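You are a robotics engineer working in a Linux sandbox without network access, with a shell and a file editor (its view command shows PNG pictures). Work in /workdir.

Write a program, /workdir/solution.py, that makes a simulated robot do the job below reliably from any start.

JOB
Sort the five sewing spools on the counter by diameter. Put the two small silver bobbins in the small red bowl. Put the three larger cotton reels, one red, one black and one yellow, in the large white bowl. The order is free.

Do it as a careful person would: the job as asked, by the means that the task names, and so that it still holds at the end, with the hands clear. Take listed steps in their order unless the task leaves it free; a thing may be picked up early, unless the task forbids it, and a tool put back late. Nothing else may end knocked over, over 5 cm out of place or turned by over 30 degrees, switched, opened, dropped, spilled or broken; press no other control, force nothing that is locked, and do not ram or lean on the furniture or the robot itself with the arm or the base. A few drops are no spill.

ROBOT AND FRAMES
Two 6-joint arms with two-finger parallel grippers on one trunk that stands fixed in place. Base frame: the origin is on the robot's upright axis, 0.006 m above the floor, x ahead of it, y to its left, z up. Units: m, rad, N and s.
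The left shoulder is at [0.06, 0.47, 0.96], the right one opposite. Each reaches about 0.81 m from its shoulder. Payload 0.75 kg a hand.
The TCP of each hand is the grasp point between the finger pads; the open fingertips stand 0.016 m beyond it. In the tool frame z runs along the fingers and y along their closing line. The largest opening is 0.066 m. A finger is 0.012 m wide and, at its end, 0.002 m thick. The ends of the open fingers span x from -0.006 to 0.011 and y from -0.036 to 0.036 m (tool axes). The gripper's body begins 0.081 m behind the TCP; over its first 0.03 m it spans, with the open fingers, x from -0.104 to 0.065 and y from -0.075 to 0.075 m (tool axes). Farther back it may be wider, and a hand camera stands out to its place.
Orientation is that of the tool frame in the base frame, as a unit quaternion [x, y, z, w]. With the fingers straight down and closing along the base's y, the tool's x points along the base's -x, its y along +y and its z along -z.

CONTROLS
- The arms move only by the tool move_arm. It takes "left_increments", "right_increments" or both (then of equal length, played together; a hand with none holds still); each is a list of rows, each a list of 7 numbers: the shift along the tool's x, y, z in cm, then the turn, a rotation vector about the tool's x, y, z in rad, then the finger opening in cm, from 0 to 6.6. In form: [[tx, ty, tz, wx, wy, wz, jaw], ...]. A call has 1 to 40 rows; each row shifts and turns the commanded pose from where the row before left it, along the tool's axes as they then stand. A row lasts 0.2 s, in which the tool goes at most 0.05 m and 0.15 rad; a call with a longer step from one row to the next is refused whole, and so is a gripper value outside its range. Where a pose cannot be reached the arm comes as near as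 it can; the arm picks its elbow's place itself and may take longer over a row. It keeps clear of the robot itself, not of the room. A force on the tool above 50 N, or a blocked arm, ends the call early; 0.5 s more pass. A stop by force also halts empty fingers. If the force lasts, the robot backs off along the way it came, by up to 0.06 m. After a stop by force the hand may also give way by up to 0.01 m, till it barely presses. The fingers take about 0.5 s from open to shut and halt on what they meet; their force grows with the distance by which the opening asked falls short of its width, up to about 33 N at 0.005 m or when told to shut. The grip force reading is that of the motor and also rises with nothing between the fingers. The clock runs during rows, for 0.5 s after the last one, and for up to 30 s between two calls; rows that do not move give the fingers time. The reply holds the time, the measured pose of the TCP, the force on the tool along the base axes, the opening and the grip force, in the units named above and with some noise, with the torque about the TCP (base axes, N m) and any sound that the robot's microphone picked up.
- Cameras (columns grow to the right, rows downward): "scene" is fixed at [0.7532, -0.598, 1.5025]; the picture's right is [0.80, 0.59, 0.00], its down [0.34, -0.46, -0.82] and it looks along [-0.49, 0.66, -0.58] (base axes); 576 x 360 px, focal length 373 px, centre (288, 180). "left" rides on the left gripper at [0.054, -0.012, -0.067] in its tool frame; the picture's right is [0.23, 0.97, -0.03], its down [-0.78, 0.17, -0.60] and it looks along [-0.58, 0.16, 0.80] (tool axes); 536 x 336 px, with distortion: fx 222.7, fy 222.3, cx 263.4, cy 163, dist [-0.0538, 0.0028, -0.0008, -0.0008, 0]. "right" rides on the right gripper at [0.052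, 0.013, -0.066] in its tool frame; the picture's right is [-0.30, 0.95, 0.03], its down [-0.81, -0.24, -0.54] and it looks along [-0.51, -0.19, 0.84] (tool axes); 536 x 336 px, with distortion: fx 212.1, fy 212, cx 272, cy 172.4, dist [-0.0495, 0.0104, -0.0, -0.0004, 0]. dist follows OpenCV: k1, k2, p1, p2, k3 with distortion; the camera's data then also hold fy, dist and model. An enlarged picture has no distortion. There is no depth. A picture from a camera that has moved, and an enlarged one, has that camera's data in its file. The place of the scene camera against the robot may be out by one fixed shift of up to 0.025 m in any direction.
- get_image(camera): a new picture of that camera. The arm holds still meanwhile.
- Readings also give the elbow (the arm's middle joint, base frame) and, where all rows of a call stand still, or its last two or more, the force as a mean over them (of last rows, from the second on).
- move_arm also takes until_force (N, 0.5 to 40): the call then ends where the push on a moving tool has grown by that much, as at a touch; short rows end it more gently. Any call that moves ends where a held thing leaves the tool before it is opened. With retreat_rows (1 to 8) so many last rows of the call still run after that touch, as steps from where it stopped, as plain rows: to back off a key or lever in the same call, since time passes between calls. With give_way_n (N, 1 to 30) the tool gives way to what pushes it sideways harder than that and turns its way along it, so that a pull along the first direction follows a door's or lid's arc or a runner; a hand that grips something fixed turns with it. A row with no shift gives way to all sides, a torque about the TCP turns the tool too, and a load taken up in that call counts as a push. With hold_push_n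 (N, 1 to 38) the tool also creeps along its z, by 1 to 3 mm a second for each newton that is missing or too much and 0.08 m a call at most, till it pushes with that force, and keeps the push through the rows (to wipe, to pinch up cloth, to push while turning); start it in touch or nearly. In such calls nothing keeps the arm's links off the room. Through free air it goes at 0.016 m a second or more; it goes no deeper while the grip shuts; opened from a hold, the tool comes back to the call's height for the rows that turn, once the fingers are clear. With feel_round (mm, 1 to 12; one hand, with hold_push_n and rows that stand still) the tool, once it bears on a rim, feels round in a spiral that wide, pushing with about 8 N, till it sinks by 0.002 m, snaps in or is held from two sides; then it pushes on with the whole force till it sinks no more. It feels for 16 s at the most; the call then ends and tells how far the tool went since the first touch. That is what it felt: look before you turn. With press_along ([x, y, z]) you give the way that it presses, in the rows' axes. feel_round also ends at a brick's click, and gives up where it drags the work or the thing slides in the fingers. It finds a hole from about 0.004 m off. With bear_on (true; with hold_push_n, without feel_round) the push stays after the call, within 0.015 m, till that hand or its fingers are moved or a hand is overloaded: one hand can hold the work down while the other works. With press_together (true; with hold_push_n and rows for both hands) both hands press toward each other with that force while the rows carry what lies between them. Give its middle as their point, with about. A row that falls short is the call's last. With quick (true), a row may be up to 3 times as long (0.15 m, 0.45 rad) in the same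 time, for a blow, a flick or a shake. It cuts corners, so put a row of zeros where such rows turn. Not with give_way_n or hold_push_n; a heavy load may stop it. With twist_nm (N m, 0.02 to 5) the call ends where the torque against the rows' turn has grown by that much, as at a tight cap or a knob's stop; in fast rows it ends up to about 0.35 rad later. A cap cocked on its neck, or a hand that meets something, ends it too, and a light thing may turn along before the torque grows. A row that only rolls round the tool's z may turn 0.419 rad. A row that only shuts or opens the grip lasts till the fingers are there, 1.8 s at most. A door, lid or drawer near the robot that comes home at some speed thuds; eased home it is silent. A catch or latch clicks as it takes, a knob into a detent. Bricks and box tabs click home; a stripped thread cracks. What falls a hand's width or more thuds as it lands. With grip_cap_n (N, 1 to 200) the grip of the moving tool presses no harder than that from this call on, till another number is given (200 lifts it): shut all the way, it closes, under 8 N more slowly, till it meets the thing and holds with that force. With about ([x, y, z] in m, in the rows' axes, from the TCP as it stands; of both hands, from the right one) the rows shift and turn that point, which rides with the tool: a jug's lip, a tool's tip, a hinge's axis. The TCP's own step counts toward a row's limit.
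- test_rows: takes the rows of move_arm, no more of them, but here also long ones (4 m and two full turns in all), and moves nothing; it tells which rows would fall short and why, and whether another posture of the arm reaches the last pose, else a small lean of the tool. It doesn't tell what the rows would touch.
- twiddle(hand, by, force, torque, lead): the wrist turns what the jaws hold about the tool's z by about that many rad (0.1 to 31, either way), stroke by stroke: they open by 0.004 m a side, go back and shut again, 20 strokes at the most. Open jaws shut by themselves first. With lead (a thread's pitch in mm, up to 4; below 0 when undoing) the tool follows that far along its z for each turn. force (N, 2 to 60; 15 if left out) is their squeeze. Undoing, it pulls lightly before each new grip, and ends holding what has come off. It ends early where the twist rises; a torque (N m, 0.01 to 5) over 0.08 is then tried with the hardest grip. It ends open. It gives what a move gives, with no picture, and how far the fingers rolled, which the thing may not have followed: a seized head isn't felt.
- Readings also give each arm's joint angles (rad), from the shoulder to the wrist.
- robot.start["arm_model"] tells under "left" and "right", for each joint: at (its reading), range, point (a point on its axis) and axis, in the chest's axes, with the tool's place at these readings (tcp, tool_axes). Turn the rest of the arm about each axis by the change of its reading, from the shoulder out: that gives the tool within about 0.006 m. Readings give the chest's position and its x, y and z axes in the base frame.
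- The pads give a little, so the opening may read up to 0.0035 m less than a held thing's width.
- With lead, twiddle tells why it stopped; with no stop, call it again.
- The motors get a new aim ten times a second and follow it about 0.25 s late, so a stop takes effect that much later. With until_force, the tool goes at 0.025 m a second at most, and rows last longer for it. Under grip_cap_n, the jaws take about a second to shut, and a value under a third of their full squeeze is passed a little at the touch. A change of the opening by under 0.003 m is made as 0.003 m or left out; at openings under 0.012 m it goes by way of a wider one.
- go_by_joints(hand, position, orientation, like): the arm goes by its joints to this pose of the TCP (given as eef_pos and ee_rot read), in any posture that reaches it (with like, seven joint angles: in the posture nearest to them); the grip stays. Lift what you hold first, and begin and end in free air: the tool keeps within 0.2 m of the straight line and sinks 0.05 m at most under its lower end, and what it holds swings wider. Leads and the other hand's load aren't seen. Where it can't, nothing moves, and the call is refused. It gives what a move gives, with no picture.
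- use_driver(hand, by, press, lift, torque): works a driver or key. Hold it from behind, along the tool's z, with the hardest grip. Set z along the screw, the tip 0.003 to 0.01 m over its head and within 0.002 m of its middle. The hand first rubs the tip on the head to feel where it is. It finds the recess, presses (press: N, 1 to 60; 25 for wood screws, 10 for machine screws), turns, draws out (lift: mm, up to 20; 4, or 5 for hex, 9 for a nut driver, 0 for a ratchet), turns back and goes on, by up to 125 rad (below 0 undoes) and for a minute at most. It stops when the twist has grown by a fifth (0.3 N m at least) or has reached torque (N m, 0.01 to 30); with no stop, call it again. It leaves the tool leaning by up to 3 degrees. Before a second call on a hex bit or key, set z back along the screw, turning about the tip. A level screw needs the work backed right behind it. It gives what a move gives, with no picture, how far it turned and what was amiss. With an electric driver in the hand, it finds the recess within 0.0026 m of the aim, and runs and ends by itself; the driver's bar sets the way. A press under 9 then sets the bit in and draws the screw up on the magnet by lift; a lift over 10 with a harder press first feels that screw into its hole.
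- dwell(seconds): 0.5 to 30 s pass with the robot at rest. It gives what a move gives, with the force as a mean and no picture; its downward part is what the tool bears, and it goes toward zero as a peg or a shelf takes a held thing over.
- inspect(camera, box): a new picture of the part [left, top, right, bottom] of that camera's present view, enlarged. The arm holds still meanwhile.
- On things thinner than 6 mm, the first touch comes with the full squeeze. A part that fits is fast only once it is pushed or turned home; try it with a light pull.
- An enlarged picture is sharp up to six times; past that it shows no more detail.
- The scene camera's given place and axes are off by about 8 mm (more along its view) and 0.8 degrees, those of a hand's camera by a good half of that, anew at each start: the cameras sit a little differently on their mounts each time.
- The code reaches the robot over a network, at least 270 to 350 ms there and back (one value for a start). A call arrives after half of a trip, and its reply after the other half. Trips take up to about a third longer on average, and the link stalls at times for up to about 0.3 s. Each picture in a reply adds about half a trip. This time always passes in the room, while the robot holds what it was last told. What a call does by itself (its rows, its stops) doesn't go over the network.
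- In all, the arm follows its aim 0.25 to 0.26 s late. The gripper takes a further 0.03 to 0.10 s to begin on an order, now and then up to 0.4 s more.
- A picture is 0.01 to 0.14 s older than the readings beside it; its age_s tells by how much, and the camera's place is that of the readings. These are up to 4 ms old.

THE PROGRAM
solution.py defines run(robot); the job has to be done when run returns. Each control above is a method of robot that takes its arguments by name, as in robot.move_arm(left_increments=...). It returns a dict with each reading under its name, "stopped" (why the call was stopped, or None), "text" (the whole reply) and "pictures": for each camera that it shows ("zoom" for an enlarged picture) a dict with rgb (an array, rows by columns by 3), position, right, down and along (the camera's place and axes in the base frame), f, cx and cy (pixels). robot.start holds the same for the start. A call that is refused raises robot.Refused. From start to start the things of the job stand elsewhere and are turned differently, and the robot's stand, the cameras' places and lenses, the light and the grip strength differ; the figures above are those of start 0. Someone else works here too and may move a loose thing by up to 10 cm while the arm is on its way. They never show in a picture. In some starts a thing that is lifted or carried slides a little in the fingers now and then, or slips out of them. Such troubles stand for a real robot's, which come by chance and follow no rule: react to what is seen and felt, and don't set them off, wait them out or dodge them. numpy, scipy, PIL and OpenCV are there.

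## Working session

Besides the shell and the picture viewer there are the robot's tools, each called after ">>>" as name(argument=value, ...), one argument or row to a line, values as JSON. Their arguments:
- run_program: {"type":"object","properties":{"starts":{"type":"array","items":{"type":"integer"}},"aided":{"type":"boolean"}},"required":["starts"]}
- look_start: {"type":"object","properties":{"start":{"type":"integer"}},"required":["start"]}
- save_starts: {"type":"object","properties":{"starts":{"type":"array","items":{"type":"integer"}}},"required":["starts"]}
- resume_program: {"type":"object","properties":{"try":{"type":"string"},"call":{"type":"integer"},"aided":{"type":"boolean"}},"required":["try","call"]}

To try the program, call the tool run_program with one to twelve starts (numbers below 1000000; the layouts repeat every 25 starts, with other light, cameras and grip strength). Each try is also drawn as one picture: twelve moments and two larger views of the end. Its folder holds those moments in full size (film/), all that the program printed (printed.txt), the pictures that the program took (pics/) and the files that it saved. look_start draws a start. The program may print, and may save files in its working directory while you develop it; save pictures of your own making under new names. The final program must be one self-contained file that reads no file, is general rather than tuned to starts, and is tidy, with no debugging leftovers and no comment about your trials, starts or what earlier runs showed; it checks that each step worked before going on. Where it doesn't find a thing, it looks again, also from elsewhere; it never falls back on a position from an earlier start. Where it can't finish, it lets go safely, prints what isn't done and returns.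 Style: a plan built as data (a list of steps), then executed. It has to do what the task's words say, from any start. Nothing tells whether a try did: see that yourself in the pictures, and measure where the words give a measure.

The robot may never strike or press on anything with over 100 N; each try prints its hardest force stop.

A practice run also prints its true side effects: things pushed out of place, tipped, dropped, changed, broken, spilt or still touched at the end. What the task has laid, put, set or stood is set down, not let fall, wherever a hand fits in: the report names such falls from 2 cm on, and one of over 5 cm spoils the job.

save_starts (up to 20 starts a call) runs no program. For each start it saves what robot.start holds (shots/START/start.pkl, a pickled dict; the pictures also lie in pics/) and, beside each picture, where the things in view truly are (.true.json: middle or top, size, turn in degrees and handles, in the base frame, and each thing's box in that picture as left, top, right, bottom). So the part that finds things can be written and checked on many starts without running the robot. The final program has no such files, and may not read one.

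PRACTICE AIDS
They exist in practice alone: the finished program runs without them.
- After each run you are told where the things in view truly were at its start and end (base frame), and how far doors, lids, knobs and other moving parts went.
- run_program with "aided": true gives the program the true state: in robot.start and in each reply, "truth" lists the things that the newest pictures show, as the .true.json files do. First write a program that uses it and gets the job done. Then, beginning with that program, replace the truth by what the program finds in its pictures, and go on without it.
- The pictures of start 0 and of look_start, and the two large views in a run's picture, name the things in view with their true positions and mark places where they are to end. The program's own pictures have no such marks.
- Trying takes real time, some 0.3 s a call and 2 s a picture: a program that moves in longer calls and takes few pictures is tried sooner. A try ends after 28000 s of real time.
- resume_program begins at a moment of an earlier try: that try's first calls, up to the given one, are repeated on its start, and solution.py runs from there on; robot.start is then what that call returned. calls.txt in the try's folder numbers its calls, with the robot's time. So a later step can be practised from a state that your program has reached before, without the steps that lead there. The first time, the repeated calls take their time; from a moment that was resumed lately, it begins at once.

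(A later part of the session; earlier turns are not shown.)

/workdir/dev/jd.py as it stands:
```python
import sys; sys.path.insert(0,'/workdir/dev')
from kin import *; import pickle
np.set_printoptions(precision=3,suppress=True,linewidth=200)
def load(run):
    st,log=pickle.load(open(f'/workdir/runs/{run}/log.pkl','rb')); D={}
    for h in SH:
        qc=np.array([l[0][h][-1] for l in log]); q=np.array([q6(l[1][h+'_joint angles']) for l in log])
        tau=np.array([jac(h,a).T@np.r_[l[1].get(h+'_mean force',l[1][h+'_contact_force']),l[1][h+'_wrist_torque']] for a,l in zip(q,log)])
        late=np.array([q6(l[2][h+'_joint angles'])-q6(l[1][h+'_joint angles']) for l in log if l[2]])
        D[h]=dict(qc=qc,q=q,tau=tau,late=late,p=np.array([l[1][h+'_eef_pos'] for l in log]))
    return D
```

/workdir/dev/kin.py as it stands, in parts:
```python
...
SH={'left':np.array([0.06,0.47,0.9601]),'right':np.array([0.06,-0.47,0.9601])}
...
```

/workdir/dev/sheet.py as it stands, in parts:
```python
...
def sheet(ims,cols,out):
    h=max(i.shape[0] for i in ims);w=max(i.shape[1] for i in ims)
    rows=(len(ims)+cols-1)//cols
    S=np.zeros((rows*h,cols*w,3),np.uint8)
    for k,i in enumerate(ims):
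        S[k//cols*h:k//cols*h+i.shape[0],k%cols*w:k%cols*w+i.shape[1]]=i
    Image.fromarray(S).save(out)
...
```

```bash
cd /workdir; python3 - <<'E'
import sys; sys.path.insert(0,'/workdir/dev')
from jd import *
for run in ['005_start5','005_start4','005_start9']:
    st,log=pickle.load(open(f'/workdir/runs/{run}/log.pkl','rb'))
    F=sorted([(round(np.linalg.norm(l[1][h+'_contact_force'])),l[1][h+'_joint angles'][3]) for l in log for h in SH])[-6:]; print(F)
E
cat > dev/p1_arm.py <<'E'
"""Sorts the sewing spools: bobbins into the red bowl, cotton reels into the white bowl."""
from dataclasses import dataclass, field
from itertools import product

import cv2
import numpy as np
from scipy import ndimage
from scipy.optimize import least_squares, minimize
from scipy.spatial.transform import Rotation

UP = np.array([0.0, 0.0, 1.0])
FULL_OPENING = 0.066


class Trouble(Exception):
    """A step did not go as it should."""


def unit(v):
    return v / (np.linalg.norm(v, axis=-1, keepdims=True) + 1e-12)


def apart(a, b):
    """Distance as seen from above."""
    return np.linalg.norm(np.asarray(a)[..., :2] - np.asarray(b)[..., :2], axis=-1)


def rot_y(a):
    return np.array([[np.cos(a), 0, np.sin(a)], [0, 1, 0], [-np.sin(a), 0, np.cos(a)]])


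def rot_z(a):
    return np.array([[np.cos(a), -np.sin(a), 0], [np.sin(a), np.cos(a), 0], [0, 0, 1]])


def turned(vector):
    return Rotation.from_rotvec(vector).as_matrix()


def turn_of(matrix):
    return Rotation.from_matrix(matrix).as_rotvec()


# ---------------------------------------------------------------- arms

class Arm:
    """Kinematics and motion of one arm, with the joints' sag and friction made up for."""

    def __init__(self, robot, side):
        self.robot, self.side = robot, side
        model = robot.start["arm_model"][side]
        points = np.array(model["point"] + [model["tcp"]]) + robot.start["chest position"]
        self.base, self.shoulder = points[0], points[1]
        self.sign = model["axis"][0][2]
        self.upper, self.fore, self.hand = (np.linalg.norm(points[b] - points[a])
                                            for a, b in ((1, 3), (3, 5), (5, 7)))
        self.limits = np.delete(model["range"], 2, axis=0)
        upper = rot_z(-self.sign * model["at"][0]) @ (points[3] - points[1])
        self.crank = np.arctan2(upper[0], upper[2]) - model["at"][1]
        self.read(robot.start)
        self.jaw = FULL_OPENING
        self.lean = np.zeros(6)
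        self.aim = self.forward(self.joints - self.lag(self.joints, self.lean))

    def read(self, reply):
        self.joints = np.delete(reply[self.side + "_joint angles"], 2)
        self.position = np.array(reply[self.side + "_eef_pos"])
        self.axes = self.forward(self.joints)[1]
        self.width = reply[self.side + "_width"]

    def links(self, q):
        """Elbow, wrist, TCP and tool axes at these joint angles."""
        waist = rot_z(self.sign * q[0])
        forearm = waist @ rot_y(q[1] + q[2])
        axes = forearm @ rot_z(self.sign * q[3]) @ rot_y(q[4]) @ rot_z(self.sign * q[5])
        elbow = self.shoulder + self.upper * (waist @ rot_y(q[1] + self.crank))[:, 2]
        wrist = elbow + self.fore * forearm[:, 2]
        return elbow, wrist, wrist + self.hand * axes[:, 2], axes

    def forward(self, q):
        return self.links(q)[2:]

    def inverse(self, position, axes, margin=0.0):
        """Joint angles for a tool pose, or None if it is not reached with this margin (rad)."""
        wrist = position - self.hand * axes[:, 2] - self.shoulder
        cosine = (wrist @ wrist - self.upper ** 2 - self.fore ** 2) / (2 * self.upper * self.fore)
        if abs(cosine) > np.cos(0.12 + 2 * margin):
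            return None
        bend, bearing = np.arccos(cosine), np.arctan2(wrist[1], wrist[0])
        pitch = (np.arctan2(np.hypot(*wrist[:2]), wrist[2])
                 - np.arctan2(self.fore * np.sin(bend), self.upper + self.fore * cosine))
        m = (rot_z(bearing) @ rot_y(pitch + bend)).T @ axes
        q = np.array([self.sign * bearing, pitch - self.crank, bend + self.crank,
                      self.sign * np.arctan2(m[1, 2], m[0, 2]), np.arccos(np.clip(m[2, 2], -1, 1)),
                      self.sign * np.arctan2(m[2, 1], -m[2, 0])])
        room = np.minimum(q - self.limits[:, 0], self.limits[:, 1] - q).min()
        return q if room > 0.03 + margin / 2 and q[4] > 0.15 else None

    def bearing(self, point):
        return np.arctan2(point[1] - self.shoulder[1], point[0] - self.shoulder[0])

    def tool_axes(self, point, tilt, swing=0.0):
        """Fingers leaning outward by tilt, swung about the vertical; the closing line stays level."""
        return rot_z(self.bearing(point) + swing) @ rot_y(np.pi - tilt)

    def lag(self, q, lean):
        """How far the joints rest from their command; lean is the way that each last moved."""
        lever = self.upper * np.sin(q[1] + self.crank) + self.fore / 2 * np.sin(q[1] + q[2])
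        sag = np.array([0, 0.057 * lever, 0.007, 0, 0.002, 0])
        friction = np.array([0.002, 0.010 + 0.029 * lever, 0.007, 0.0016, 0.0028, 0.0028])
        return sag - lean * friction

    def line(self, start, end, step):
        """Joint angles along a straight line between two poses, or None if it leaves the reach."""
        turn = turn_of(end[1] @ start[1].T)
        count = int(max(np.linalg.norm(end[0] - start[0]) / step, np.linalg.norm(turn) / 0.09)) + 1
        path = [self.inverse(start[0] + s * (end[0] - start[0]), turned(s * turn) @ start[1])
                for s in np.arange(1, count + 1) / count]
        return None if any(q is None for q in path) else path

    def sweep(self, start, end, step):
        """Joint angles along an even change from one posture to another."""
        poses = [self.forward(q) for q in np.linspace(start, end, 9)]
        count = int(8 * max(max(np.linalg.norm(b[0] - a[0]) / step,
                                np.linalg.norm(turn_of(b[1] @ a[1].T)) / 0.09)
                            for a, b in zip(poses, poses[1:]))) + 1
        return list(np.linspace(start, end, count + 1)[1:])

    def move(self, position, axes=None, step=0.015, free=True):
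        """Goes straight to a pose."""
        here = (self.position, self.axes)
        path = self.line(here, (position, self.axes if axes is None else axes), step)
        if path is None:
            raise Trouble("the way is out of reach")
        self.follow(path, free)

    def follow(self, path, free=True):
        """Plays a path of joint angles; in free air, what is left over corrects the known aim."""
        rows, last = [], self.joints
        for q in path:
            lean = np.where(np.abs(q - last) > 0.001, np.sign(q - last), self.lean)
            if lean[1] != self.lean[1]:
                rows += self.rows_to(last - self.lag(last, 0.6 * lean))
            rows += self.rows_to(q - self.lag(q, lean))
            last, self.lean = q, lean
        self.play(rows + [self.still()])
        if free:
            position, axes = self.forward(last)
            self.aim = (self.aim[0] + 0.7 * np.clip(self.position - position, -0.02, 0.02),
                        turned(0.4 * turn_of(self.axes @ axes.T)) @ self.aim[1])

    def rows_to(self, q):
        (start, start_axes), (end, end_axes) = self.aim, self.forward(q)
        turn = turn_of(start_axes.T @ end_axes)
        count = int(max(np.linalg.norm(end - start) / 0.048, np.linalg.norm(turn) / 0.145)) + 1
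        self.aim = (end, end_axes)
        return [[*(100 * (start_axes @ turned(turn * i / count)).T @ (end - start) / count),
                 *(turn / count), 100 * self.jaw] for i in range(count)]

    def still(self):
        return [0, 0, 0, 0, 0, 0, 100 * self.jaw]

    def play(self, rows, **options):
        for first in range(0, len(rows), 40):
            part = np.round(rows[first:first + 40], 6).tolist()
            reply = self.robot.move_arm(**{self.side + "_increments": part}, **options)
            self.read(reply)
            if reply["stopped"]:
                self.aim, self.lean = (self.position, self.axes), np.zeros(6)
                raise Trouble(f"the {self.side} arm stopped: {reply['stopped']}")

    def grip(self, opening, **options):
        self.jaw = float(np.clip(opening, 0, FULL_OPENING))
        self.play([self.still()] * 3, **options)
E
cat > dev/p2_view.py <<'E'


# ---------------------------------------------------------------- pictures

class View:
    """A picture with the camera that took it."""

    def __init__(self, picture):
        self.rgb = np.asarray(picture["rgb"], np.float32)
        self.eye = np.array(picture["position"], float)
        self.axes = np.column_stack([picture[name] for name in ("right", "down", "along")])
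        self.focal = np.array([picture["f"], picture.get("fy", picture["f"])])
        self.centre = np.array([picture["cx"], picture["cy"]]) - 0.5
        self.distortion = np.array(picture.get("dist", np.zeros(5)), float)
        self.size = np.array(self.rgb.shape[1::-1])
        self.open = np.ones(self.rgb.shape[:2], np.float32)

    def project(self, points):
        local = (points - self.eye) @ self.axes
        depth = np.maximum(local[..., 2], 1e-3)
        x, y = local[..., 0] / depth, local[..., 1] / depth
        k1, k2, p1, p2, k3 = self.distortion
        r2 = np.minimum(x * x + y * y, 4.0)
        gain = 1 + r2 * (k1 + r2 * (k2 + r2 * k3)) + np.clip(2 * (p1 * y + p2 * x), -0.1, 0.1)
        return np.stack([x * gain + p2 * r2, y * gain + p1 * r2], -1) * self.focal + self.centre

    def sample(self, pixels, image=None):
        """Colours at these pixels; or the values of another image, which are 0 outside it."""
        flat = np.clip(pixels, -1e4, 1e4).astype(np.float32).reshape(-1, pixels.shape[-2], 2)
        border = cv2.BORDER_REPLICATE if image is None else cv2.BORDER_CONSTANT
        image = self.rgb if image is None else image
        values = cv2.remap(image, flat, None, cv2.INTER_LINEAR, borderMode=border)
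        return values.reshape(pixels.shape[:-1] + image.shape[2:])

    def colour(self, points):
        return self.sample(self.project(points))

    def sees(self, points):
        return self.sample(self.project(points), self.open) > 0.99

    def box_around(self, points):
        """The part of the picture that holds these points, in the picture's own proportions."""
        pixels = self.project(points)
        low, high = pixels.min(0), pixels.max(0)
        half = self.size / 2 * np.clip(((high - low) / self.size).max(), 1 / 6, 0.9)
        middle = np.clip((low + high) / 2, half, self.size - half)
        return [int(v) for v in (*(middle - half), *(middle + half))]
E
cat > dev/collect.py <<'E'
import pickle,sys
exec(open('/workdir/dev/p1_arm.py').read()+open('/workdir/dev/p2_view.py').read())
def enc(p):
    p=dict(p); p['rgb']=cv2.imencode('.jpg',p['rgb'][...,::-1],[cv2.IMWRITE_JPEG_QUALITY,98,cv2.IMWRITE_JPEG_SAMPLING_FACTOR,cv2.IMWRITE_JPEG_SAMPLING_FACTOR_444])[1]; return p
def run(robot):
    log=[]; T=[t for t in robot.start['truth'] if t['name'] in('bobbin','cotton reel','dip bowl','cereal bowl')]
    arms={h:Arm(robot,h) for h in('left','right')}; errs=[]
    mount={h:(a.axes.T@(View(robot.start['pictures'][h]).eye-a.position),a.axes.T@View(robot.start['pictures'][h]).axes) for h,a in arms.items()}
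    def shot(cam,tag,box=None,tgt=None):
        r=robot.get_image(camera=cam) if box is None else robot.inspect(camera=cam,box=box); a=arms.get(cam)
        log.append(dict(tag=tag,cam=cam,pic=enc(list(r['pictures'].values())[0]),truth=r['truth'],tgt=tgt,**(dict(p=a.position,R=a.axes,w=a.width,q=a.joints) if a else {})))
        return View(list(r['pictures'].values())[0])
    def park(a):
        p=a.shoulder+rot_z(a.sign*0.6)@[0.24,0,0.2]; a.jaw=0.066; a.follow(a.sweep(a.joints,a.inverse(p,a.tool_axes(p,0)),0.04))
    for a in arms.values(): park(a)
    sc=shot('scene','scene'); C=np.array([t['centre'] for t in T]); px=sc.project(C); lo,hi=px.min(0)-30,px.max(0)+30
    zoom=np.linalg.norm(C.mean(0)-sc.eye)/sc.focal[0]/0.0008; sz=sc.size/zoom
    n=np.maximum(1,np.ceil((hi-lo-sz*0.15)/(sz*0.85))).astype(int)
    for x in np.linspace(lo[0],hi[0]-sz[0],n[0]):
        for y in np.linspace(lo[1],hi[1]-sz[1],n[1]):
            o=np.clip([x,y],0,sc.size-sz); shot('scene','tile',[int(v) for v in(*o,*(o+sz))])
    cube=np.array(list(product((-1,1),repeat=3)))
    for h,a in arms.items():
        first=True
        for t in T:
            c=np.array(t['centre']); c[2]=t['foot_top_z'][1]
            if (c[1]>0)!=(h=='left'): continue
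            def pose(p):
                for tl in np.radians(np.arange(0,70,5)):
                    if a.inverse(p,a.tool_axes(p,tl),0.1) is not None: return p,a.tool_axes(p,tl)
            out=rot_z(a.bearing(c))[:,0]; hi=c-0.04*out; hi[2]=t['foot_top_z'][0]+0.15; a.jaw=0.066
            a.follow(a.sweep(a.joints,a.inverse(*pose(hi)),0.04)); errs.append(a.position-hi)
            v=shot(h,'high',tgt=t); rad=t['size'][0]/2+0.025
            shot(h,'highzoom',v.box_around(c+cube*[rad,rad,0.02]),tgt=t)
            if first:
                box=v.box_around(a.position+(cube*[0.015,0.05,0.02])@a.axes.T); shot(h,'fingers',box); a.grip(0.03); shot(h,'fingers',box); first=False
            if 'bowl' in t['name']: continue
            lo=c+[0,0,0.045]; a.jaw=0.05
            a.follow(a.sweep(a.joints,a.inverse(*pose(lo)),0.02)); errs.append(a.position-lo)
            v.eye=a.position+a.axes@mount[h][0]; v.axes=a.axes@mount[h][1]
            shot(h,'lowzoom',v.box_around(np.array(t['centre'])+cube*[0.03,0.03,0.025]),tgt=t)
            a.follow(a.sweep(a.joints,a.inverse(*pose(hi)),0.04))
        park(a)
    print((np.array(errs)*1000).round(1).T)
    pickle.dump((dict(robot.start,pictures={k:enc(p) for k,p in robot.start['pictures'].items()}),log),open('log.pkl','wb'))
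E
cat > solution.py <<'E'
import numpy as np; np.set_printoptions(linewidth=200,suppress=True)
exec(open('/workdir/dev/collect.py').read())
E
```

```text
[(35, 0.524), (35, 0.806), (36, 0.545), (37, 0.52), (37, 0.644), (39, 0.681)]
[(26, 0.949), (26, 0.965), (26, 1.101), (26, 1.126), (28, 0.82), (32, 0.648)]
[(27, 0.836), (28, 0.82), (29, 0.796), (31, 0.527), (31, 0.649), (32, 0.686)]
```

>>> run_program(
  starts=[1,21],
  aided=true,
)

```text
start 1: the program ran to its end; ended at 66 s after 50 calls; force stops 0; side effects: none; picture: runs/006_start1/film.png
truly, at the start (base frame, m): bobbin middle [0.551, -0.069, 0.921], turned -37.0 degrees; dip bowl middle [0.521, -0.24, 0.936], turned 6.0 degrees; bobbin middle [0.424, 0.052, 0.921], turned 21.0 degrees; cotton reel middle [0.502, 0.016, 0.939], turned 179.0 degrees; cereal bowl middle [0.415, 0.289, 0.945], turned 176.0 degrees; cotton reel middle [0.55, -0.026, 0.939], turned -51.0 degrees; cotton reel middle [0.573, 0.118, 0.939], turned -137.0 degrees; milk jug middle [0.627, 0.223, 0.963], turned -130.0 degrees
truly, at the end (base frame, m): bobbin middle [0.551, -0.069, 0.921], turned -37.0 degrees; dip bowl middle [0.521, -0.24, 0.936], turned 6.0 degrees; bobbin middle [0.424, 0.052, 0.921], turned 21.0 degrees; cotton reel middle [0.502, 0.016, 0.939], turned 179.0 degrees; cereal bowl middle [0.415, 0.289, 0.945], turned 176.0 degrees; cotton reel middle [0.55, -0.026, 0.939], turned -51.0 degrees; cotton reel middle [0.525, 0.197, 0.939], turned -137.0 degrees; milk jug middle [0.627, 0.223, 0.963], turned -130.0 degrees
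truly, parts that move: baking cabinet top drawer slides from 0 (shut) to 420 (open) mm: 42.4 at the start, 42.4 to 42.4 on the way, 42.4 at the end
[[-1.6  0.3  0.2  0.1 -0.8 -0.3  0.  -0.3 -1.3  0.7  0.3 -0.9]
 [ 1.7 -0.1  0.3  1.1  0.4  0.6 -0.4 -1.9 -0.5 -0.9  0.4  0.4]
 [-2.4 -0.7 -2.5 -0.3  0.8 -2.  -0.5 -2.9 -1.8 -1.8  0.9 -0.4]]

start 21: the program ran to its end; ended at 59 s after 49 calls; force stops 0; side effects: none; picture: runs/006_start21/film.png
truly, at the start (base frame, m): bobbin middle [0.297, 0.123, 0.926], turned -147.0 degrees; dip bowl middle [0.36, -0.059, 0.94], turned -90.0 degrees; bobbin middle [0.279, 0.171, 0.926], turned -137.0 degrees; cotton reel middle [0.455, 0.213, 0.944], turned -138.0 degrees; cereal bowl middle [0.334, 0.384, 0.949], turned -104.0 degrees; cotton reel middle [0.435, 0.105, 0.944], turned -173.0 degrees; cotton reel middle [0.404, 0.262, 0.944], turned 97.0 degrees; milk jug middle [0.565, 0.347, 0.967], turned -126.0 degrees; single origin pod middle [0.506, 0.571, 0.939], turned -147.0 degrees; orange half middle [0.585, 0.197, 0.945], turned 70.0 degrees; batter jug middle [0.67, -0.404, 0.97], turned 126.0 degrees; orange half middle [0.558, 0.121, 0.945], turned 70.0 degrees; fruit board middle [0.571, 0.159, 0.924], turned 70.0 degrees; decaf pod middle [0.504, 0.617, 0.939], turned 173.0 degrees; single origin pod middle [0.552, 0.573, 0.939], turned 13.0 degrees; egg middle [0.603, -0.208, 0.956], turned 127.0 degrees
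truly, at the end (base frame, m): bobbin middle [0.297, 0.123, 0.926], turned -147.0 degrees; dip bowl middle [0.36, -0.059, 0.94], turned -90.0 degrees; bobbin middle [0.279, 0.171, 0.926], turned -137.0 degrees; cotton reel middle [0.455, 0.213, 0.944], turned -138.0 degrees; cereal bowl middle [0.334, 0.384, 0.949], turned -104.0 degrees; cotton reel middle [0.435, 0.105, 0.944], turned -173.0 degrees; cotton reel middle [0.404, 0.262, 0.944], turned 97.0 degrees; milk jug middle [0.565, 0.347, 0.967], turned -126.0 degrees; single origin pod middle [0.506, 0.571, 0.939], turned -147.0 degrees; orange half middle [0.585, 0.197, 0.945], turned 70.0 degrees; egg middle [0.603, -0.208, 0.956], turned 127.0 degrees; orange half middle [0.558, 0.121, 0.945], turned 70.0 degrees; fruit board middle [0.571, 0.159, 0.924], turned 70.0 degrees; decaf pod middle [0.504, 0.617, 0.939], turned 173.0 degrees; egg middle [0.637, -0.249, 0.956], turned 179.0 degrees; single origin pod middle [0.552, 0.573, 0.939], turned 13.0 degrees
truly, parts that move: baking cabinet top drawer slides from 0 (shut) to 420 (open) mm: 0 at the start, 0 to 0 on the way, 0 at the end
[[-0.  -1.5 -0.1  0.8  1.5  1.5  0.3 -1.2 -1.9 -0.6  1.2  0.3]
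 [ 3.5 -1.8  0.8  1.1  1.9  0.  -0.9  0.9  0.7 -1.1  2.4 -0.8]
 [-2.5  0.8  0.3 -1.6  0.2  1.7 -0.2  0.7  0.5 -0.8  2.7 -2.3]]
```

>>> run_program(
  starts=[0,2,3,5,7,8,10,12,14,39],
  aided=true,
)

```text
start 0: the program ran to its end; ended at 62 s after 51 calls; force stops 0; side effects: none; picture: runs/007_start0/film.png
truly, at the start (base frame, m): bobbin middle [0.512, -0.065, 0.91], turned 82.0 degrees; dip bowl middle [0.472, -0.277, 0.925], turned 173.0 degrees; bobbin middle [0.449, 0.059, 0.91], turned -62.0 degrees; cotton reel middle [0.622, 0.008, 0.928], turned 120.0 degrees; cereal bowl middle [0.417, 0.256, 0.934], turned 101.0 degrees; cotton reel middle [0.518, 0.229, 0.928], turned 10.0 degrees; cotton reel middle [0.533, 0.172, 0.928], turned -124.0 degrees; milk jug middle [0.603, 0.256, 0.952], turned 178.0 degrees
truly, at the end (base frame, m): bobbin middle [0.512, -0.065, 0.91], turned 82.0 degrees; dip bowl middle [0.472, -0.277, 0.925], turned 173.0 degrees; bobbin middle [0.449, 0.059, 0.91], turned -62.0 degrees; cotton reel middle [0.622, 0.008, 0.928], turned 120.0 degrees; cereal bowl middle [0.417, 0.256, 0.934], turned 101.0 degrees; cotton reel middle [0.518, 0.229, 0.928], turned 10.0 degrees; cotton reel middle [0.533, 0.172, 0.928], turned -124.0 degrees; milk jug middle [0.603, 0.256, 0.952], turned 178.0 degrees
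truly, parts that move: baking cabinet top drawer slides from 0 (shut) to 420 (open) mm: 0 at the start, 0 to 0 on the way, 0 at the end
[[-0.8  0.2 -0.5  0.5  0.2  0.1 -0.6 -0.4 -1.4  1.9  0.5  0.6]
 [ 1.8 -1.2  2.   1.6 -1.   0.2  2.1 -0.3 -0.2 -1.1 -1.2  2.1]
 [-5.2 -3.3 -1.4 -2.1  0.4 -2.8 -0.6 -1.3  0.8 -7.1 -1.5  0. ]]

start 2: the program ran to its end; ended at 65 s after 49 calls; force stops 0; side effects: none; picture: runs/007_start2/film.png
truly, at the start (base frame, m): bobbin middle [0.472, -0.137, 0.921], turned 127.0 degrees; dip bowl middle [0.347, -0.136, 0.935], turned 180.0 degrees; bobbin middle [0.467, 0.096, 0.921], turned -81.0 degrees; cotton reel middle [0.339, -0.038, 0.939], turned 38.0 degrees; cereal bowl middle [0.398, 0.271, 0.945], turned 86.0 degrees; cotton reel middle [0.53, 0.033, 0.939], turned -84.0 degrees; cotton reel middle [0.446, -0.033, 0.939], turned 131.0 degrees; batter jug middle [0.602, -0.575, 0.965], turned 117.0 degrees; orange half middle [0.586, -0.063, 0.94], turned 38.0 degrees; coffee mill crank middle [0.606, -0.879, 1.074], turned to -0.0 degrees (shut 0.0, open 360.0); milk jug middle [0.592, 0.278, 0.963], turned -167.0 degrees; hand coffee mill middle [0.609, -0.823, 0.981], turned -93.0 degrees; coffee mill drawer middle [0.599, -0.822, 0.942], slid to -0.0 (shut 0.0, open 0.06); fruit board middle [0.618, -0.038, 0.919], turned 38.0 degrees
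truly, at the end (base frame, m): bobbin middle [0.472, -0.137, 0.921], turned 127.0 degrees; dip bowl middle [0.347, -0.136, 0.935], turned 180.0 degrees; bobbin middle [0.467, 0.096, 0.921], turned -81.0 degrees; cotton reel middle [0.339, -0.038, 0.939], turned 38.0 degrees; cereal bowl middle [0.398, 0.271, 0.945], turned 86.0 degrees; cotton reel middle [0.602, 0.091, 0.939], turned -85.0 degrees; cotton reel middle [0.446, -0.033, 0.939], turned 131.0 degrees; milk jug middle [0.592, 0.278, 0.963], turned -167.0 degrees; egg middle [0.603, -0.332, 0.951], turned 127.0 degrees; egg middle [0.615, -0.28, 0.951], turned 76.0 degrees; single origin pod middle [0.611, 0.39, 0.934], turned -153.0 degrees; decaf pod middle [0.614, 0.436, 0.934], turned 167.0 degrees; egg tray middle [0.63, -0.339, 0.923], turned -102.0 degrees; egg middle [0.656, -0.344, 0.952], turned -82.0 degrees; intense pod middle [0.616, 0.481, 0.934], turned 127.0 degrees
truly, parts that move: coffee mill crank turns from 0 (shut) to 360 (open) degrees: -0 at the start, -0 to -0 on the way, -0 at the end; coffee mill drawer slides from 0 (shut) to 60 (open) mm: -0 at the start, -0 to -0 on the way, -0 at the end; baking cabinet top drawer slides from 0 (shut) to 420 (open) mm: 0 at the start, 0 to 0 on the way, 0 at the end
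[[ 0.3 -1.6 -1.4 -0.8 -0.5  2.  -0.5  2.  -1.6 -0.8 -1.1  1.7]
 [ 0.8 -0.1 -0.3  3.1 -1.8  1.5 -0.1 -3.8  0.9  2.3 -0.8  0.6]
 [ 2.4 -3.5 -0.4  2.  -0.9 -3.7  1.1 -0.7 -3.5  1.2 -1.2 -0.8]]

start 3: the program ran to its end; ended at 63 s after 50 calls; force stops 0; side effects: none; picture: runs/007_start3/film.png
truly, at the start (base frame, m): bobbin middle [0.43, -0.15, 0.911], turned -49.0 degrees; dip bowl middle [0.481, -0.338, 0.925], turned -18.0 degrees; bobbin middle [0.559, 0.071, 0.911], turned 14.0 degrees; cotton reel middle [0.422, -0.001, 0.929], turned 62.0 degrees; cereal bowl middle [0.497, 0.299, 0.934], turned 44.0 degrees; cotton reel middle [0.514, -0.156, 0.929], turned -9.0 degrees; cotton reel middle [0.63, 0.108, 0.929], turned 78.0 degrees; egg middle [0.579, -0.381, 0.941], turned 127.0 degrees; orange half middle [0.641, -0.135, 0.93], turned 76.0 degrees; egg middle [0.621, -0.347, 0.942], turned -80.0 degrees; small water jug middle [0.656, -0.264, 0.94], turned -170.0 degrees; fruit board middle [0.65, -0.096, 0.909], turned 76.0 degrees; orange half middle [0.66, -0.057, 0.93], turned 76.0 degrees; egg middle [0.613, -0.422, 0.941], turned 179.0 degrees
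truly, at the end (base frame, m): bobbin middle [0.43, -0.15, 0.911], turned -49.0 degrees; dip bowl middle [0.481, -0.338, 0.925], turned -18.0 degrees; bobbin middle [0.559, 0.071, 0.911], turned 14.0 degrees; cotton reel middle [0.422, -0.001, 0.929], turned 62.0 degrees; cereal bowl middle [0.497, 0.299, 0.934], turned 44.0 degrees; cotton reel middle [0.514, -0.156, 0.929], turned -9.0 degrees; cotton reel middle [0.63, 0.108, 0.929], turned 78.0 degrees; egg middle [0.579, -0.381, 0.941], turned 127.0 degrees; egg middle [0.621, -0.347, 0.942], turned -80.0 degrees; egg middle [0.613, -0.422, 0.941], turned 179.0 degrees
truly, parts that move: baking cabinet top drawer slides from 0 (shut) to 420 (open) mm: 0 at the start, 0 to 0 on the way, 0 at the end
[[-2.4  2.1 -0.9  0.1  1.8  0.3 -0.7  0.3  3.6 -1.5 -1.1 -1.1]
 [ 3.8 -0.3 -1.8  0.9 -0.2  0.3 -1.1 -0.9  1.  -0.9 -0.9 -1.1]
 [-3.6 -0.2  0.1 -0.4  0.4 -2.8 -1.2  0.6  0.  -1.3 -0.7 -3. ]]

start 5: the program ran to its end; ended at 64 s after 49 calls; force stops 0; side effects: none; picture: runs/007_start5/film.png
truly, at the start (base frame, m): bobbin middle [0.546, -0.151, 0.92], turned -5.0 degrees; dip bowl middle [0.587, -0.241, 0.935], turned -101.0 degrees; bobbin middle [0.49, 0.095, 0.92], turned -127.0 degrees; cotton reel middle [0.684, -0.083, 0.938], turned -42.0 degrees; cereal bowl middle [0.517, 0.214, 0.944], turned -178.0 degrees; cotton reel middle [0.592, 0.078, 0.938], turned -163.0 degrees; cotton reel middle [0.641, -0.152, 0.938], turned 63.0 degrees
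truly, at the end (base frame, m): bobbin middle [0.546, -0.151, 0.92], turned -5.0 degrees; dip bowl middle [0.587, -0.241, 0.935], turned -101.0 degrees; bobbin middle [0.49, 0.095, 0.92], turned -127.0 degrees; cotton reel middle [0.684, -0.083, 0.938], turned -42.0 degrees; cereal bowl middle [0.575, 0.243, 0.944], turned -178.0 degrees; cotton reel middle [0.592, 0.078, 0.938], turned -163.0 degrees; cotton reel middle [0.641, -0.152, 0.938], turned 63.0 degrees
truly, parts that move: baking cabinet top drawer slides from 0 (shut) to 420 (open) mm: 0 at the start, 0 to 0 on the way, 0 at the end
[[-2.1 -0.5  1.1 -0.4 -0.1  1.   0.9 -1.5 -1.4  0.   0.1 -3. ]
 [-1.5  1.4  0.1  0.8 -1.3 -0.2 -1.5  1.2 -0.7  0.5  0.8 -1.5]
 [-4.5 -1.7 -1.1  1.3 -3.1 -4.9 -1.5  0.5 -1.3 -0.8  5.3 -6.2]]

start 7: the program ran to its end; ended at 65 s after 50 calls; force stops 0; side effects: none; picture: runs/007_start7/film.png
truly, at the start (base frame, m): bobbin middle [0.323, -0.096, 0.906], turned 3.0 degrees; dip bowl middle [0.408, -0.345, 0.921], turned 173.0 degrees; bobbin middle [0.495, 0.027, 0.906], turned -93.0 degrees; cotton reel middle [0.517, -0.086, 0.925], turned -111.0 degrees; cereal bowl middle [0.463, 0.157, 0.93], turned 1.0 degrees; cotton reel middle [0.473, -0.158, 0.925], turned 79.0 degrees; cotton reel middle [0.537, -0.024, 0.925], turned 11.0 degrees; small water jug middle [0.595, -0.232, 0.936], turned 167.0 degrees; mild pod middle [0.633, 0.456, 0.919], turned 87.0 degrees; intense pod middle [0.631, 0.41, 0.919], turned 127.0 degrees; decaf pod middle [0.628, 0.364, 0.919], turned 167.0 degrees; single origin pod middle [0.625, 0.318, 0.919], turned -153.0 degrees; orange half middle [0.654, -0.075, 0.925], turned 70.0 degrees; egg middle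 [0.555, -0.477, 0.937], turned 129.0 degrees; pod tray middle [0.652, 0.386, 0.906], turned -93.0 degrees; mild pod middle [0.679, 0.453, 0.919], turned -113.0 degrees
truly, at the end (base frame, m): bobbin middle [0.323, -0.096, 0.906], turned 3.0 degrees; dip bowl middle [0.408, -0.345, 0.921], turned 173.0 degrees; bobbin middle [0.495, 0.027, 0.906], turned -93.0 degrees; cotton reel middle [0.517, -0.086, 0.925], turned -111.0 degrees; cereal bowl middle [0.463, 0.157, 0.93], turned 1.0 degrees; cotton reel middle [0.473, -0.158, 0.925], turned 79.0 degrees; cotton reel middle [0.537, -0.024, 0.925], turned 11.0 degrees; egg middle [0.555, -0.477, 0.937], turned 129.0 degrees; small water jug middle [0.595, -0.232, 0.936], turned 167.0 degrees; egg middle [0.601, -0.45, 0.937], turned 79.0 degrees; single origin pod middle [0.625, 0.318, 0.919], turned -153.0 degrees; decaf pod middle [0.628, 0.364, 0.919], turned 167.0 degrees
truly, parts that move: baking cabinet top drawer slides from 0 (shut) to 420 (open) mm: 0 at the start, 0 to 0 on the way, 0 at the end
[[ 0.9 -2.9  0.6 -3.1  0.1 -1.3 -2.5  0.6  0.2 -2.  -2.5 -1.3]
 [-2.9 -1.6 -0.3 -0.7  0.4 -1.3 -3.2  1.4  0.5 -1.3 -0.5  1.2]
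 [ 0.6  0.6  1.   0.7  0.8 -0.4 -1.2 -4.5  3.1  1.4  1.  -2.4]]

start 8: the program ran to its end; ended at 62 s after 53 calls; force stops 0; side effects: none; picture: runs/007_start8/film.png
truly, at the start (base frame, m): bobbin middle [0.35, 0.104, 0.924], turned -144.0 degrees; dip bowl middle [0.458, -0.209, 0.938], turned 170.0 degrees; bobbin middle [0.302, 0.187, 0.924], turned 102.0 degrees; cotton reel middle [0.371, 0.064, 0.942], turned 169.0 degrees; cereal bowl middle [0.411, 0.399, 0.947], turned -114.0 degrees; cotton reel middle [0.359, 0.019, 0.942], turned -4.0 degrees; cotton reel middle [0.395, 0.215, 0.942], turned 152.0 degrees; egg middle [0.562, -0.294, 0.954], turned 147.0 degrees; milk jug middle [0.628, 0.347, 0.965], turned 141.0 degrees; egg middle [0.607, -0.322, 0.954], turned -161.0 degrees; orange half middle [0.585, 0.088, 0.943], turned 50.0 degrees; egg middle [0.59, -0.248, 0.955], turned -61.0 degrees; batter jug middle [0.665, -0.475, 0.968], turned 124.0 degrees; orange half middle [0.637, 0.149, 0.943], turned 50.0 degrees; fruit board middle [0.611, 0.118, 0.922], turned 50.0 degrees; egg middle [0.653, -0.349, 0.954], turned -111.0 degrees
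truly, at the end (base frame, m): bobbin middle [0.35, 0.104, 0.924], turned -144.0 degrees; dip bowl middle [0.458, -0.209, 0.938], turned 170.0 degrees; bobbin middle [0.302, 0.187, 0.924], turned 102.0 degrees; cotton reel middle [0.371, 0.064, 0.942], turned 169.0 degrees; cereal bowl middle [0.411, 0.399, 0.947], turned -114.0 degrees; cotton reel middle [0.359, 0.019, 0.942], turned -4.0 degrees; cotton reel middle [0.395, 0.215, 0.942], turned 152.0 degrees; egg middle [0.562, -0.294, 0.954], turned 147.0 degrees; egg middle [0.59, -0.248, 0.955], turned -61.0 degrees; egg middle [0.607, -0.322, 0.954], turned -161.0 degrees; milk jug middle [0.628, 0.347, 0.965], turned 141.0 degrees; egg middle [0.635, -0.275, 0.955], turned -11.0 degrees; decaf pod middle [0.56, 0.553, 0.937], turned -153.0 degrees; intense pod middle [0.532, 0.59, 0.937], turned 167.0 degrees; egg tray middle [0.622, -0.299, 0.926], turned -31.0 degrees; single origin pod middle [0.588, 0.517, 0.937], turned -113.0 degrees
truly, parts that move: baking cabinet top drawer slides from 0 (shut) to 420 (open) mm: 0 at the start, 0 to 0 on the way, 0 at the end
[[-0.8 -0.9  0.4  0.9  0.4 -0.2 -0.3  0.3  0.4 -0.2 -0.3 -1. ]
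 [ 1.3 -1.7 -0.1  1.4  0.3 -0.3  2.   0.5 -0.2 -1.4  0.6  0.6]
 [-2.   0.3  0.9  0.9 -0.8  0.4 -0.5 -1.6 -0.1  0.1  0.9 -1.9]]

start 10: the program ran to its end; ended at 67 s after 47 calls; force stops 0; side effects: none; picture: runs/007_start10/film.png
truly, at the start (base frame, m): bobbin middle [0.287, -0.733, 0.926], turned 105.0 degrees; dip bowl middle [0.208, -0.641, 0.94], turned -102.0 degrees; bobbin middle [0.488, -0.464, 0.926], turned 115.0 degrees; cotton reel middle [0.383, -0.55, 0.944], turned -5.0 degrees; cereal bowl middle [0.582, -0.324, 0.949], turned 51.0 degrees; cotton reel middle [0.458, -0.667, 0.944], turned -51.0 degrees; cotton reel middle [0.373, -0.682, 0.944], turned -108.0 degrees; orange half middle [0.556, -0.622, 0.945], turned 88.0 degrees; milk jug middle [0.635, -0.489, 0.967], turned 136.0 degrees; fruit board middle [0.554, -0.662, 0.924], turned 88.0 degrees; orange half middle [0.553, -0.702, 0.945], turned 88.0 degrees
truly, at the end (base frame, m): bobbin middle [0.287, -0.733, 0.926], turned 105.0 degrees; dip bowl middle [0.208, -0.641, 0.94], turned -102.0 degrees; bobbin middle [0.488, -0.464, 0.926], turned 115.0 degrees; cotton reel middle [0.383, -0.55, 0.944], turned -5.0 degrees; cereal bowl middle [0.582, -0.324, 0.949], turned 51.0 degrees; cotton reel middle [0.458, -0.667, 0.944], turned -51.0 degrees; cotton reel middle [0.373, -0.682, 0.944], turned -108.0 degrees
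truly, parts that move: baking cabinet top drawer slides from 0 (shut) to 420 (open) mm: 60.7 at the start, 60.7 to 60.7 on the way, 60.7 at the end
[[-1.2 -1.6  0.3 -0.2  0.7  0.1  0.5 -0.8 -2.1  0.1  0.1 -0.7]
 [-2.  -0.4  1.4  0.3  1.  -0.8  0.2 -0.5 -0.3 -2.1  0.6 -0.4]
 [-0.9  0.9  1.1 -2.6 -0.5  2.6 -0.5  0.4 -0.9  1.  -0.1  1.1]]

start 12: the program ran to its end; ended at 66 s after 49 calls; force stops 0; side effects: none; picture: runs/007_start12/film.png
truly, at the start (base frame, m): bobbin middle [0.392, 0.144, 0.919], turned -90.0 degrees; dip bowl middle [0.519, -0.015, 0.933], turned 114.0 degrees; bobbin middle [0.519, 0.15, 0.919], turned -25.0 degrees; cotton reel middle [0.395, 0.273, 0.937], turned -129.0 degrees; cereal bowl middle [0.354, 0.407, 0.942], turned -170.0 degrees; cotton reel middle [0.468, 0.089, 0.937], turned 26.0 degrees; cotton reel middle [0.512, 0.081, 0.937], turned -110.0 degrees; milk jug middle [0.599, 0.437, 0.96], turned -163.0 degrees
truly, at the end (base frame, m): bobbin middle [0.392, 0.144, 0.919], turned -90.0 degrees; dip bowl middle [0.519, -0.015, 0.933], turned 114.0 degrees; bobbin middle [0.519, 0.15, 0.919], turned -25.0 degrees; cotton reel middle [0.467, 0.233, 0.937], turned -129.0 degrees; cereal bowl middle [0.354, 0.407, 0.942], turned -170.0 degrees; cotton reel middle [0.468, 0.089, 0.937], turned 26.0 degrees; cotton reel middle [0.512, 0.081, 0.937], turned -110.0 degrees; milk jug middle [0.599, 0.437, 0.96], turned -163.0 degrees; egg middle [0.608, -0.174, 0.949], turned 140.0 degrees
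truly, parts that move: baking cabinet top drawer slides from 0 (shut) to 420 (open) mm: 0 at the start, 0 to 0 on the way, 0 at the end
[[-0.6 -1.1 -0.2  0.   0.3 -0.8 -0.9  1.1 -2.  -0.5  2.5  1.9]
 [-0.8 -0.7  0.   2.8 -0.3  1.2 -2.6  4.2 -1.7 -0.4 -0.5 -0.3]
 [-1.5  1.5  1.9 -0.2 -1.3  0.6  1.9 -4.2  0.6 -1.6 -2.2 -2.4]]

start 14: the program ran to its end; ended at 66 s after 50 calls; force stops 0; side effects: none; picture: runs/007_start14/film.png
truly, at the start (base frame, m): bobbin middle [0.532, -0.148, 0.917], turned 112.0 degrees; dip bowl middle [0.357, -0.175, 0.931], turned 163.0 degrees; bobbin middle [0.467, 0.088, 0.917], turned 107.0 degrees; cotton reel middle [0.553, 0.119, 0.935], turned 171.0 degrees; cereal bowl middle [0.41, 0.319, 0.94], turned 160.0 degrees; cotton reel middle [0.523, -0.074, 0.935], turned -126.0 degrees; cotton reel middle [0.377, 0.096, 0.935], turned -175.0 degrees; milk jug middle [0.581, 0.227, 0.958], turned 127.0 degrees; small water jug middle [0.601, -0.211, 0.946], turned -152.0 degrees; orange half middle [0.628, -0.076, 0.936], turned 85.0 degrees; fruit board middle [0.632, -0.036, 0.915], turned 85.0 degrees; orange half middle [0.635, 0.003, 0.936], turned 85.0 degrees
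truly, at the end (base frame, m): bobbin middle [0.532, -0.148, 0.917], turned 112.0 degrees; dip bowl middle [0.357, -0.175, 0.931], turned 163.0 degrees; bobbin middle [0.467, 0.088, 0.917], turned 107.0 degrees; cotton reel middle [0.553, 0.119, 0.935], turned 171.0 degrees; cereal bowl middle [0.41, 0.319, 0.94], turned 160.0 degrees; cotton reel middle [0.523, -0.074, 0.935], turned -126.0 degrees; cotton reel middle [0.377, 0.096, 0.935], turned -175.0 degrees; milk jug middle [0.581, 0.227, 0.958], turned 127.0 degrees; egg middle [0.595, -0.386, 0.947], turned 136.0 degrees; egg middle [0.599, -0.333, 0.947], turned 84.0 degrees; single origin pod middle [0.592, 0.369, 0.93], turned -147.0 degrees; decaf pod middle [0.59, 0.415, 0.93], turned 173.0 degrees; egg middle [0.591, -0.439, 0.947], turned -174.0 degrees; intense pod middle [0.587, 0.461, 0.93], turned 133.0 degrees; small water jug middle [0.601, -0.211, 0.946], turned -152.0 degrees; pod tray middle [0.611, 0.44, 0.917], turned -87.0 degrees
truly, parts that move: baking cabinet top drawer slides from 0 (shut) to 420 (open) mm: 0 at the start, 0 to 0 on the way, 0 at the end
[[-1.  -0.1 -1.1  0.3 -2.1  0.7  0.3  1.2  0.1  2.5 -0.7 -0.9]
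 [ 0.6 -1.4  2.1  2.7 -3.7 -1.6 -0.8 -3.8 -2.9 -2.1  0.6  0.4]
 [-6.1 -1.8 -0.3 -2.   2.9 -0.4 -1.5 -2.7 -6.4 -0.7 -0.9  1.2]]

start 39: the program ran to its end; ended at 65 s after 50 calls; force stops 0; side effects: none; picture: runs/007_start39/film.png
truly, at the start (base frame, m): bobbin middle [0.532, -0.148, 0.917], turned 112.0 degrees; dip bowl middle [0.357, -0.175, 0.931], turned 163.0 degrees; bobbin middle [0.467, 0.088, 0.917], turned 107.0 degrees; cotton reel middle [0.553, 0.119, 0.935], turned 171.0 degrees; cereal bowl middle [0.41, 0.319, 0.94], turned 160.0 degrees; cotton reel middle [0.523, -0.074, 0.935], turned -126.0 degrees; cotton reel middle [0.377, 0.096, 0.935], turned -175.0 degrees; milk jug middle [0.581, 0.227, 0.958], turned 127.0 degrees; small water jug middle [0.601, -0.211, 0.946], turned -152.0 degrees; single origin pod middle [0.592, 0.369, 0.93], turned -147.0 degrees; orange half middle [0.628, -0.076, 0.936], turned 85.0 degrees; decaf pod middle [0.59, 0.415, 0.93], turned 173.0 degrees; fruit board middle [0.632, -0.036, 0.915], turned 85.0 degrees; orange half middle [0.635, 0.003, 0.936], turned 85.0 degrees; single origin pod middle [0.638, 0.372, 0.93], turned 13.0 degrees
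truly, at the end (base frame, m): bobbin middle [0.532, -0.148, 0.917], turned 112.0 degrees; dip bowl middle [0.357, -0.175, 0.931], turned 163.0 degrees; bobbin middle [0.467, 0.088, 0.917], turned 107.0 degrees; cotton reel middle [0.553, 0.119, 0.935], turned 171.0 degrees; cereal bowl middle [0.41, 0.319, 0.94], turned 160.0 degrees; cotton reel middle [0.523, -0.074, 0.935], turned -126.0 degrees; cotton reel middle [0.377, 0.096, 0.935], turned -175.0 degrees; egg middle [0.595, -0.386, 0.947], turned 136.0 degrees; egg middle [0.599, -0.333, 0.947], turned 84.0 degrees; milk jug middle [0.581, 0.227, 0.958], turned 127.0 degrees; single origin pod middle [0.592, 0.369, 0.93], turned -147.0 degrees; egg middle [0.591, -0.439, 0.947], turned -174.0 degrees; small water jug middle [0.601, -0.211, 0.946], turned -152.0 degrees; egg tray middle [0.622, -0.388, 0.919], turned -94.0 degrees; pod tray middle [0.611, 0.44, 0.917], turned -87.0 degrees; single origin pod middle [0.638, 0.372, 0.93], turned 13.0 degrees
truly, parts that move: baking cabinet top drawer slides from 0 (shut) to 420 (open) mm: 0 at the start, 0 to 0 on the way, 0 at the end
[[ 0.9  0.2 -1.3  0.4 -1.3  0.3 -0.6  1.  -0.1 -1.4 -1.9  0.8]
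 [ 0.8  1.   0.5  0.9 -2.3 -0.8  0.3 -2.1 -2.3  2.2  1.6 -0.9]
 [-3.1 -1.1 -0.8  0.1  1.9 -1.5 -0.5 -2.5 -1.7 -0.3  0.6 -2. ]]
```

```bash
cd /workdir; cat > dev/data.py <<'E'
import pickle,glob,cv2,numpy as np
np.set_printoptions(precision=1,suppress=True,linewidth=200)
def dec(p): return dict(p,rgb=cv2.imdecode(p['rgb'],1)[...,::-1].copy())
def runs(pat='00[67]_*'):
    for f in sorted(glob.glob(f'/workdir/runs/{pat}/log.pkl')):
        st,log=pickle.load(open(f,'rb'))
        for l in log: l['pic']=dec(l['pic'])
        yield f.split('/')[-2],st,log
E
python3 - <<'E'
import sys; sys.path.insert(0,'/workdir/dev')
from data import *; from sheet import sheet
I=[l['pic']['rgb'] for n,st,log in runs() for l in log if l['tag']=='fingers']
print(len(I)); sheet([cv2.convertScaleAbs((i/255.)**0.6*255) for i in I[:6]],3,'view/a.png')
E
```

```text
46
```

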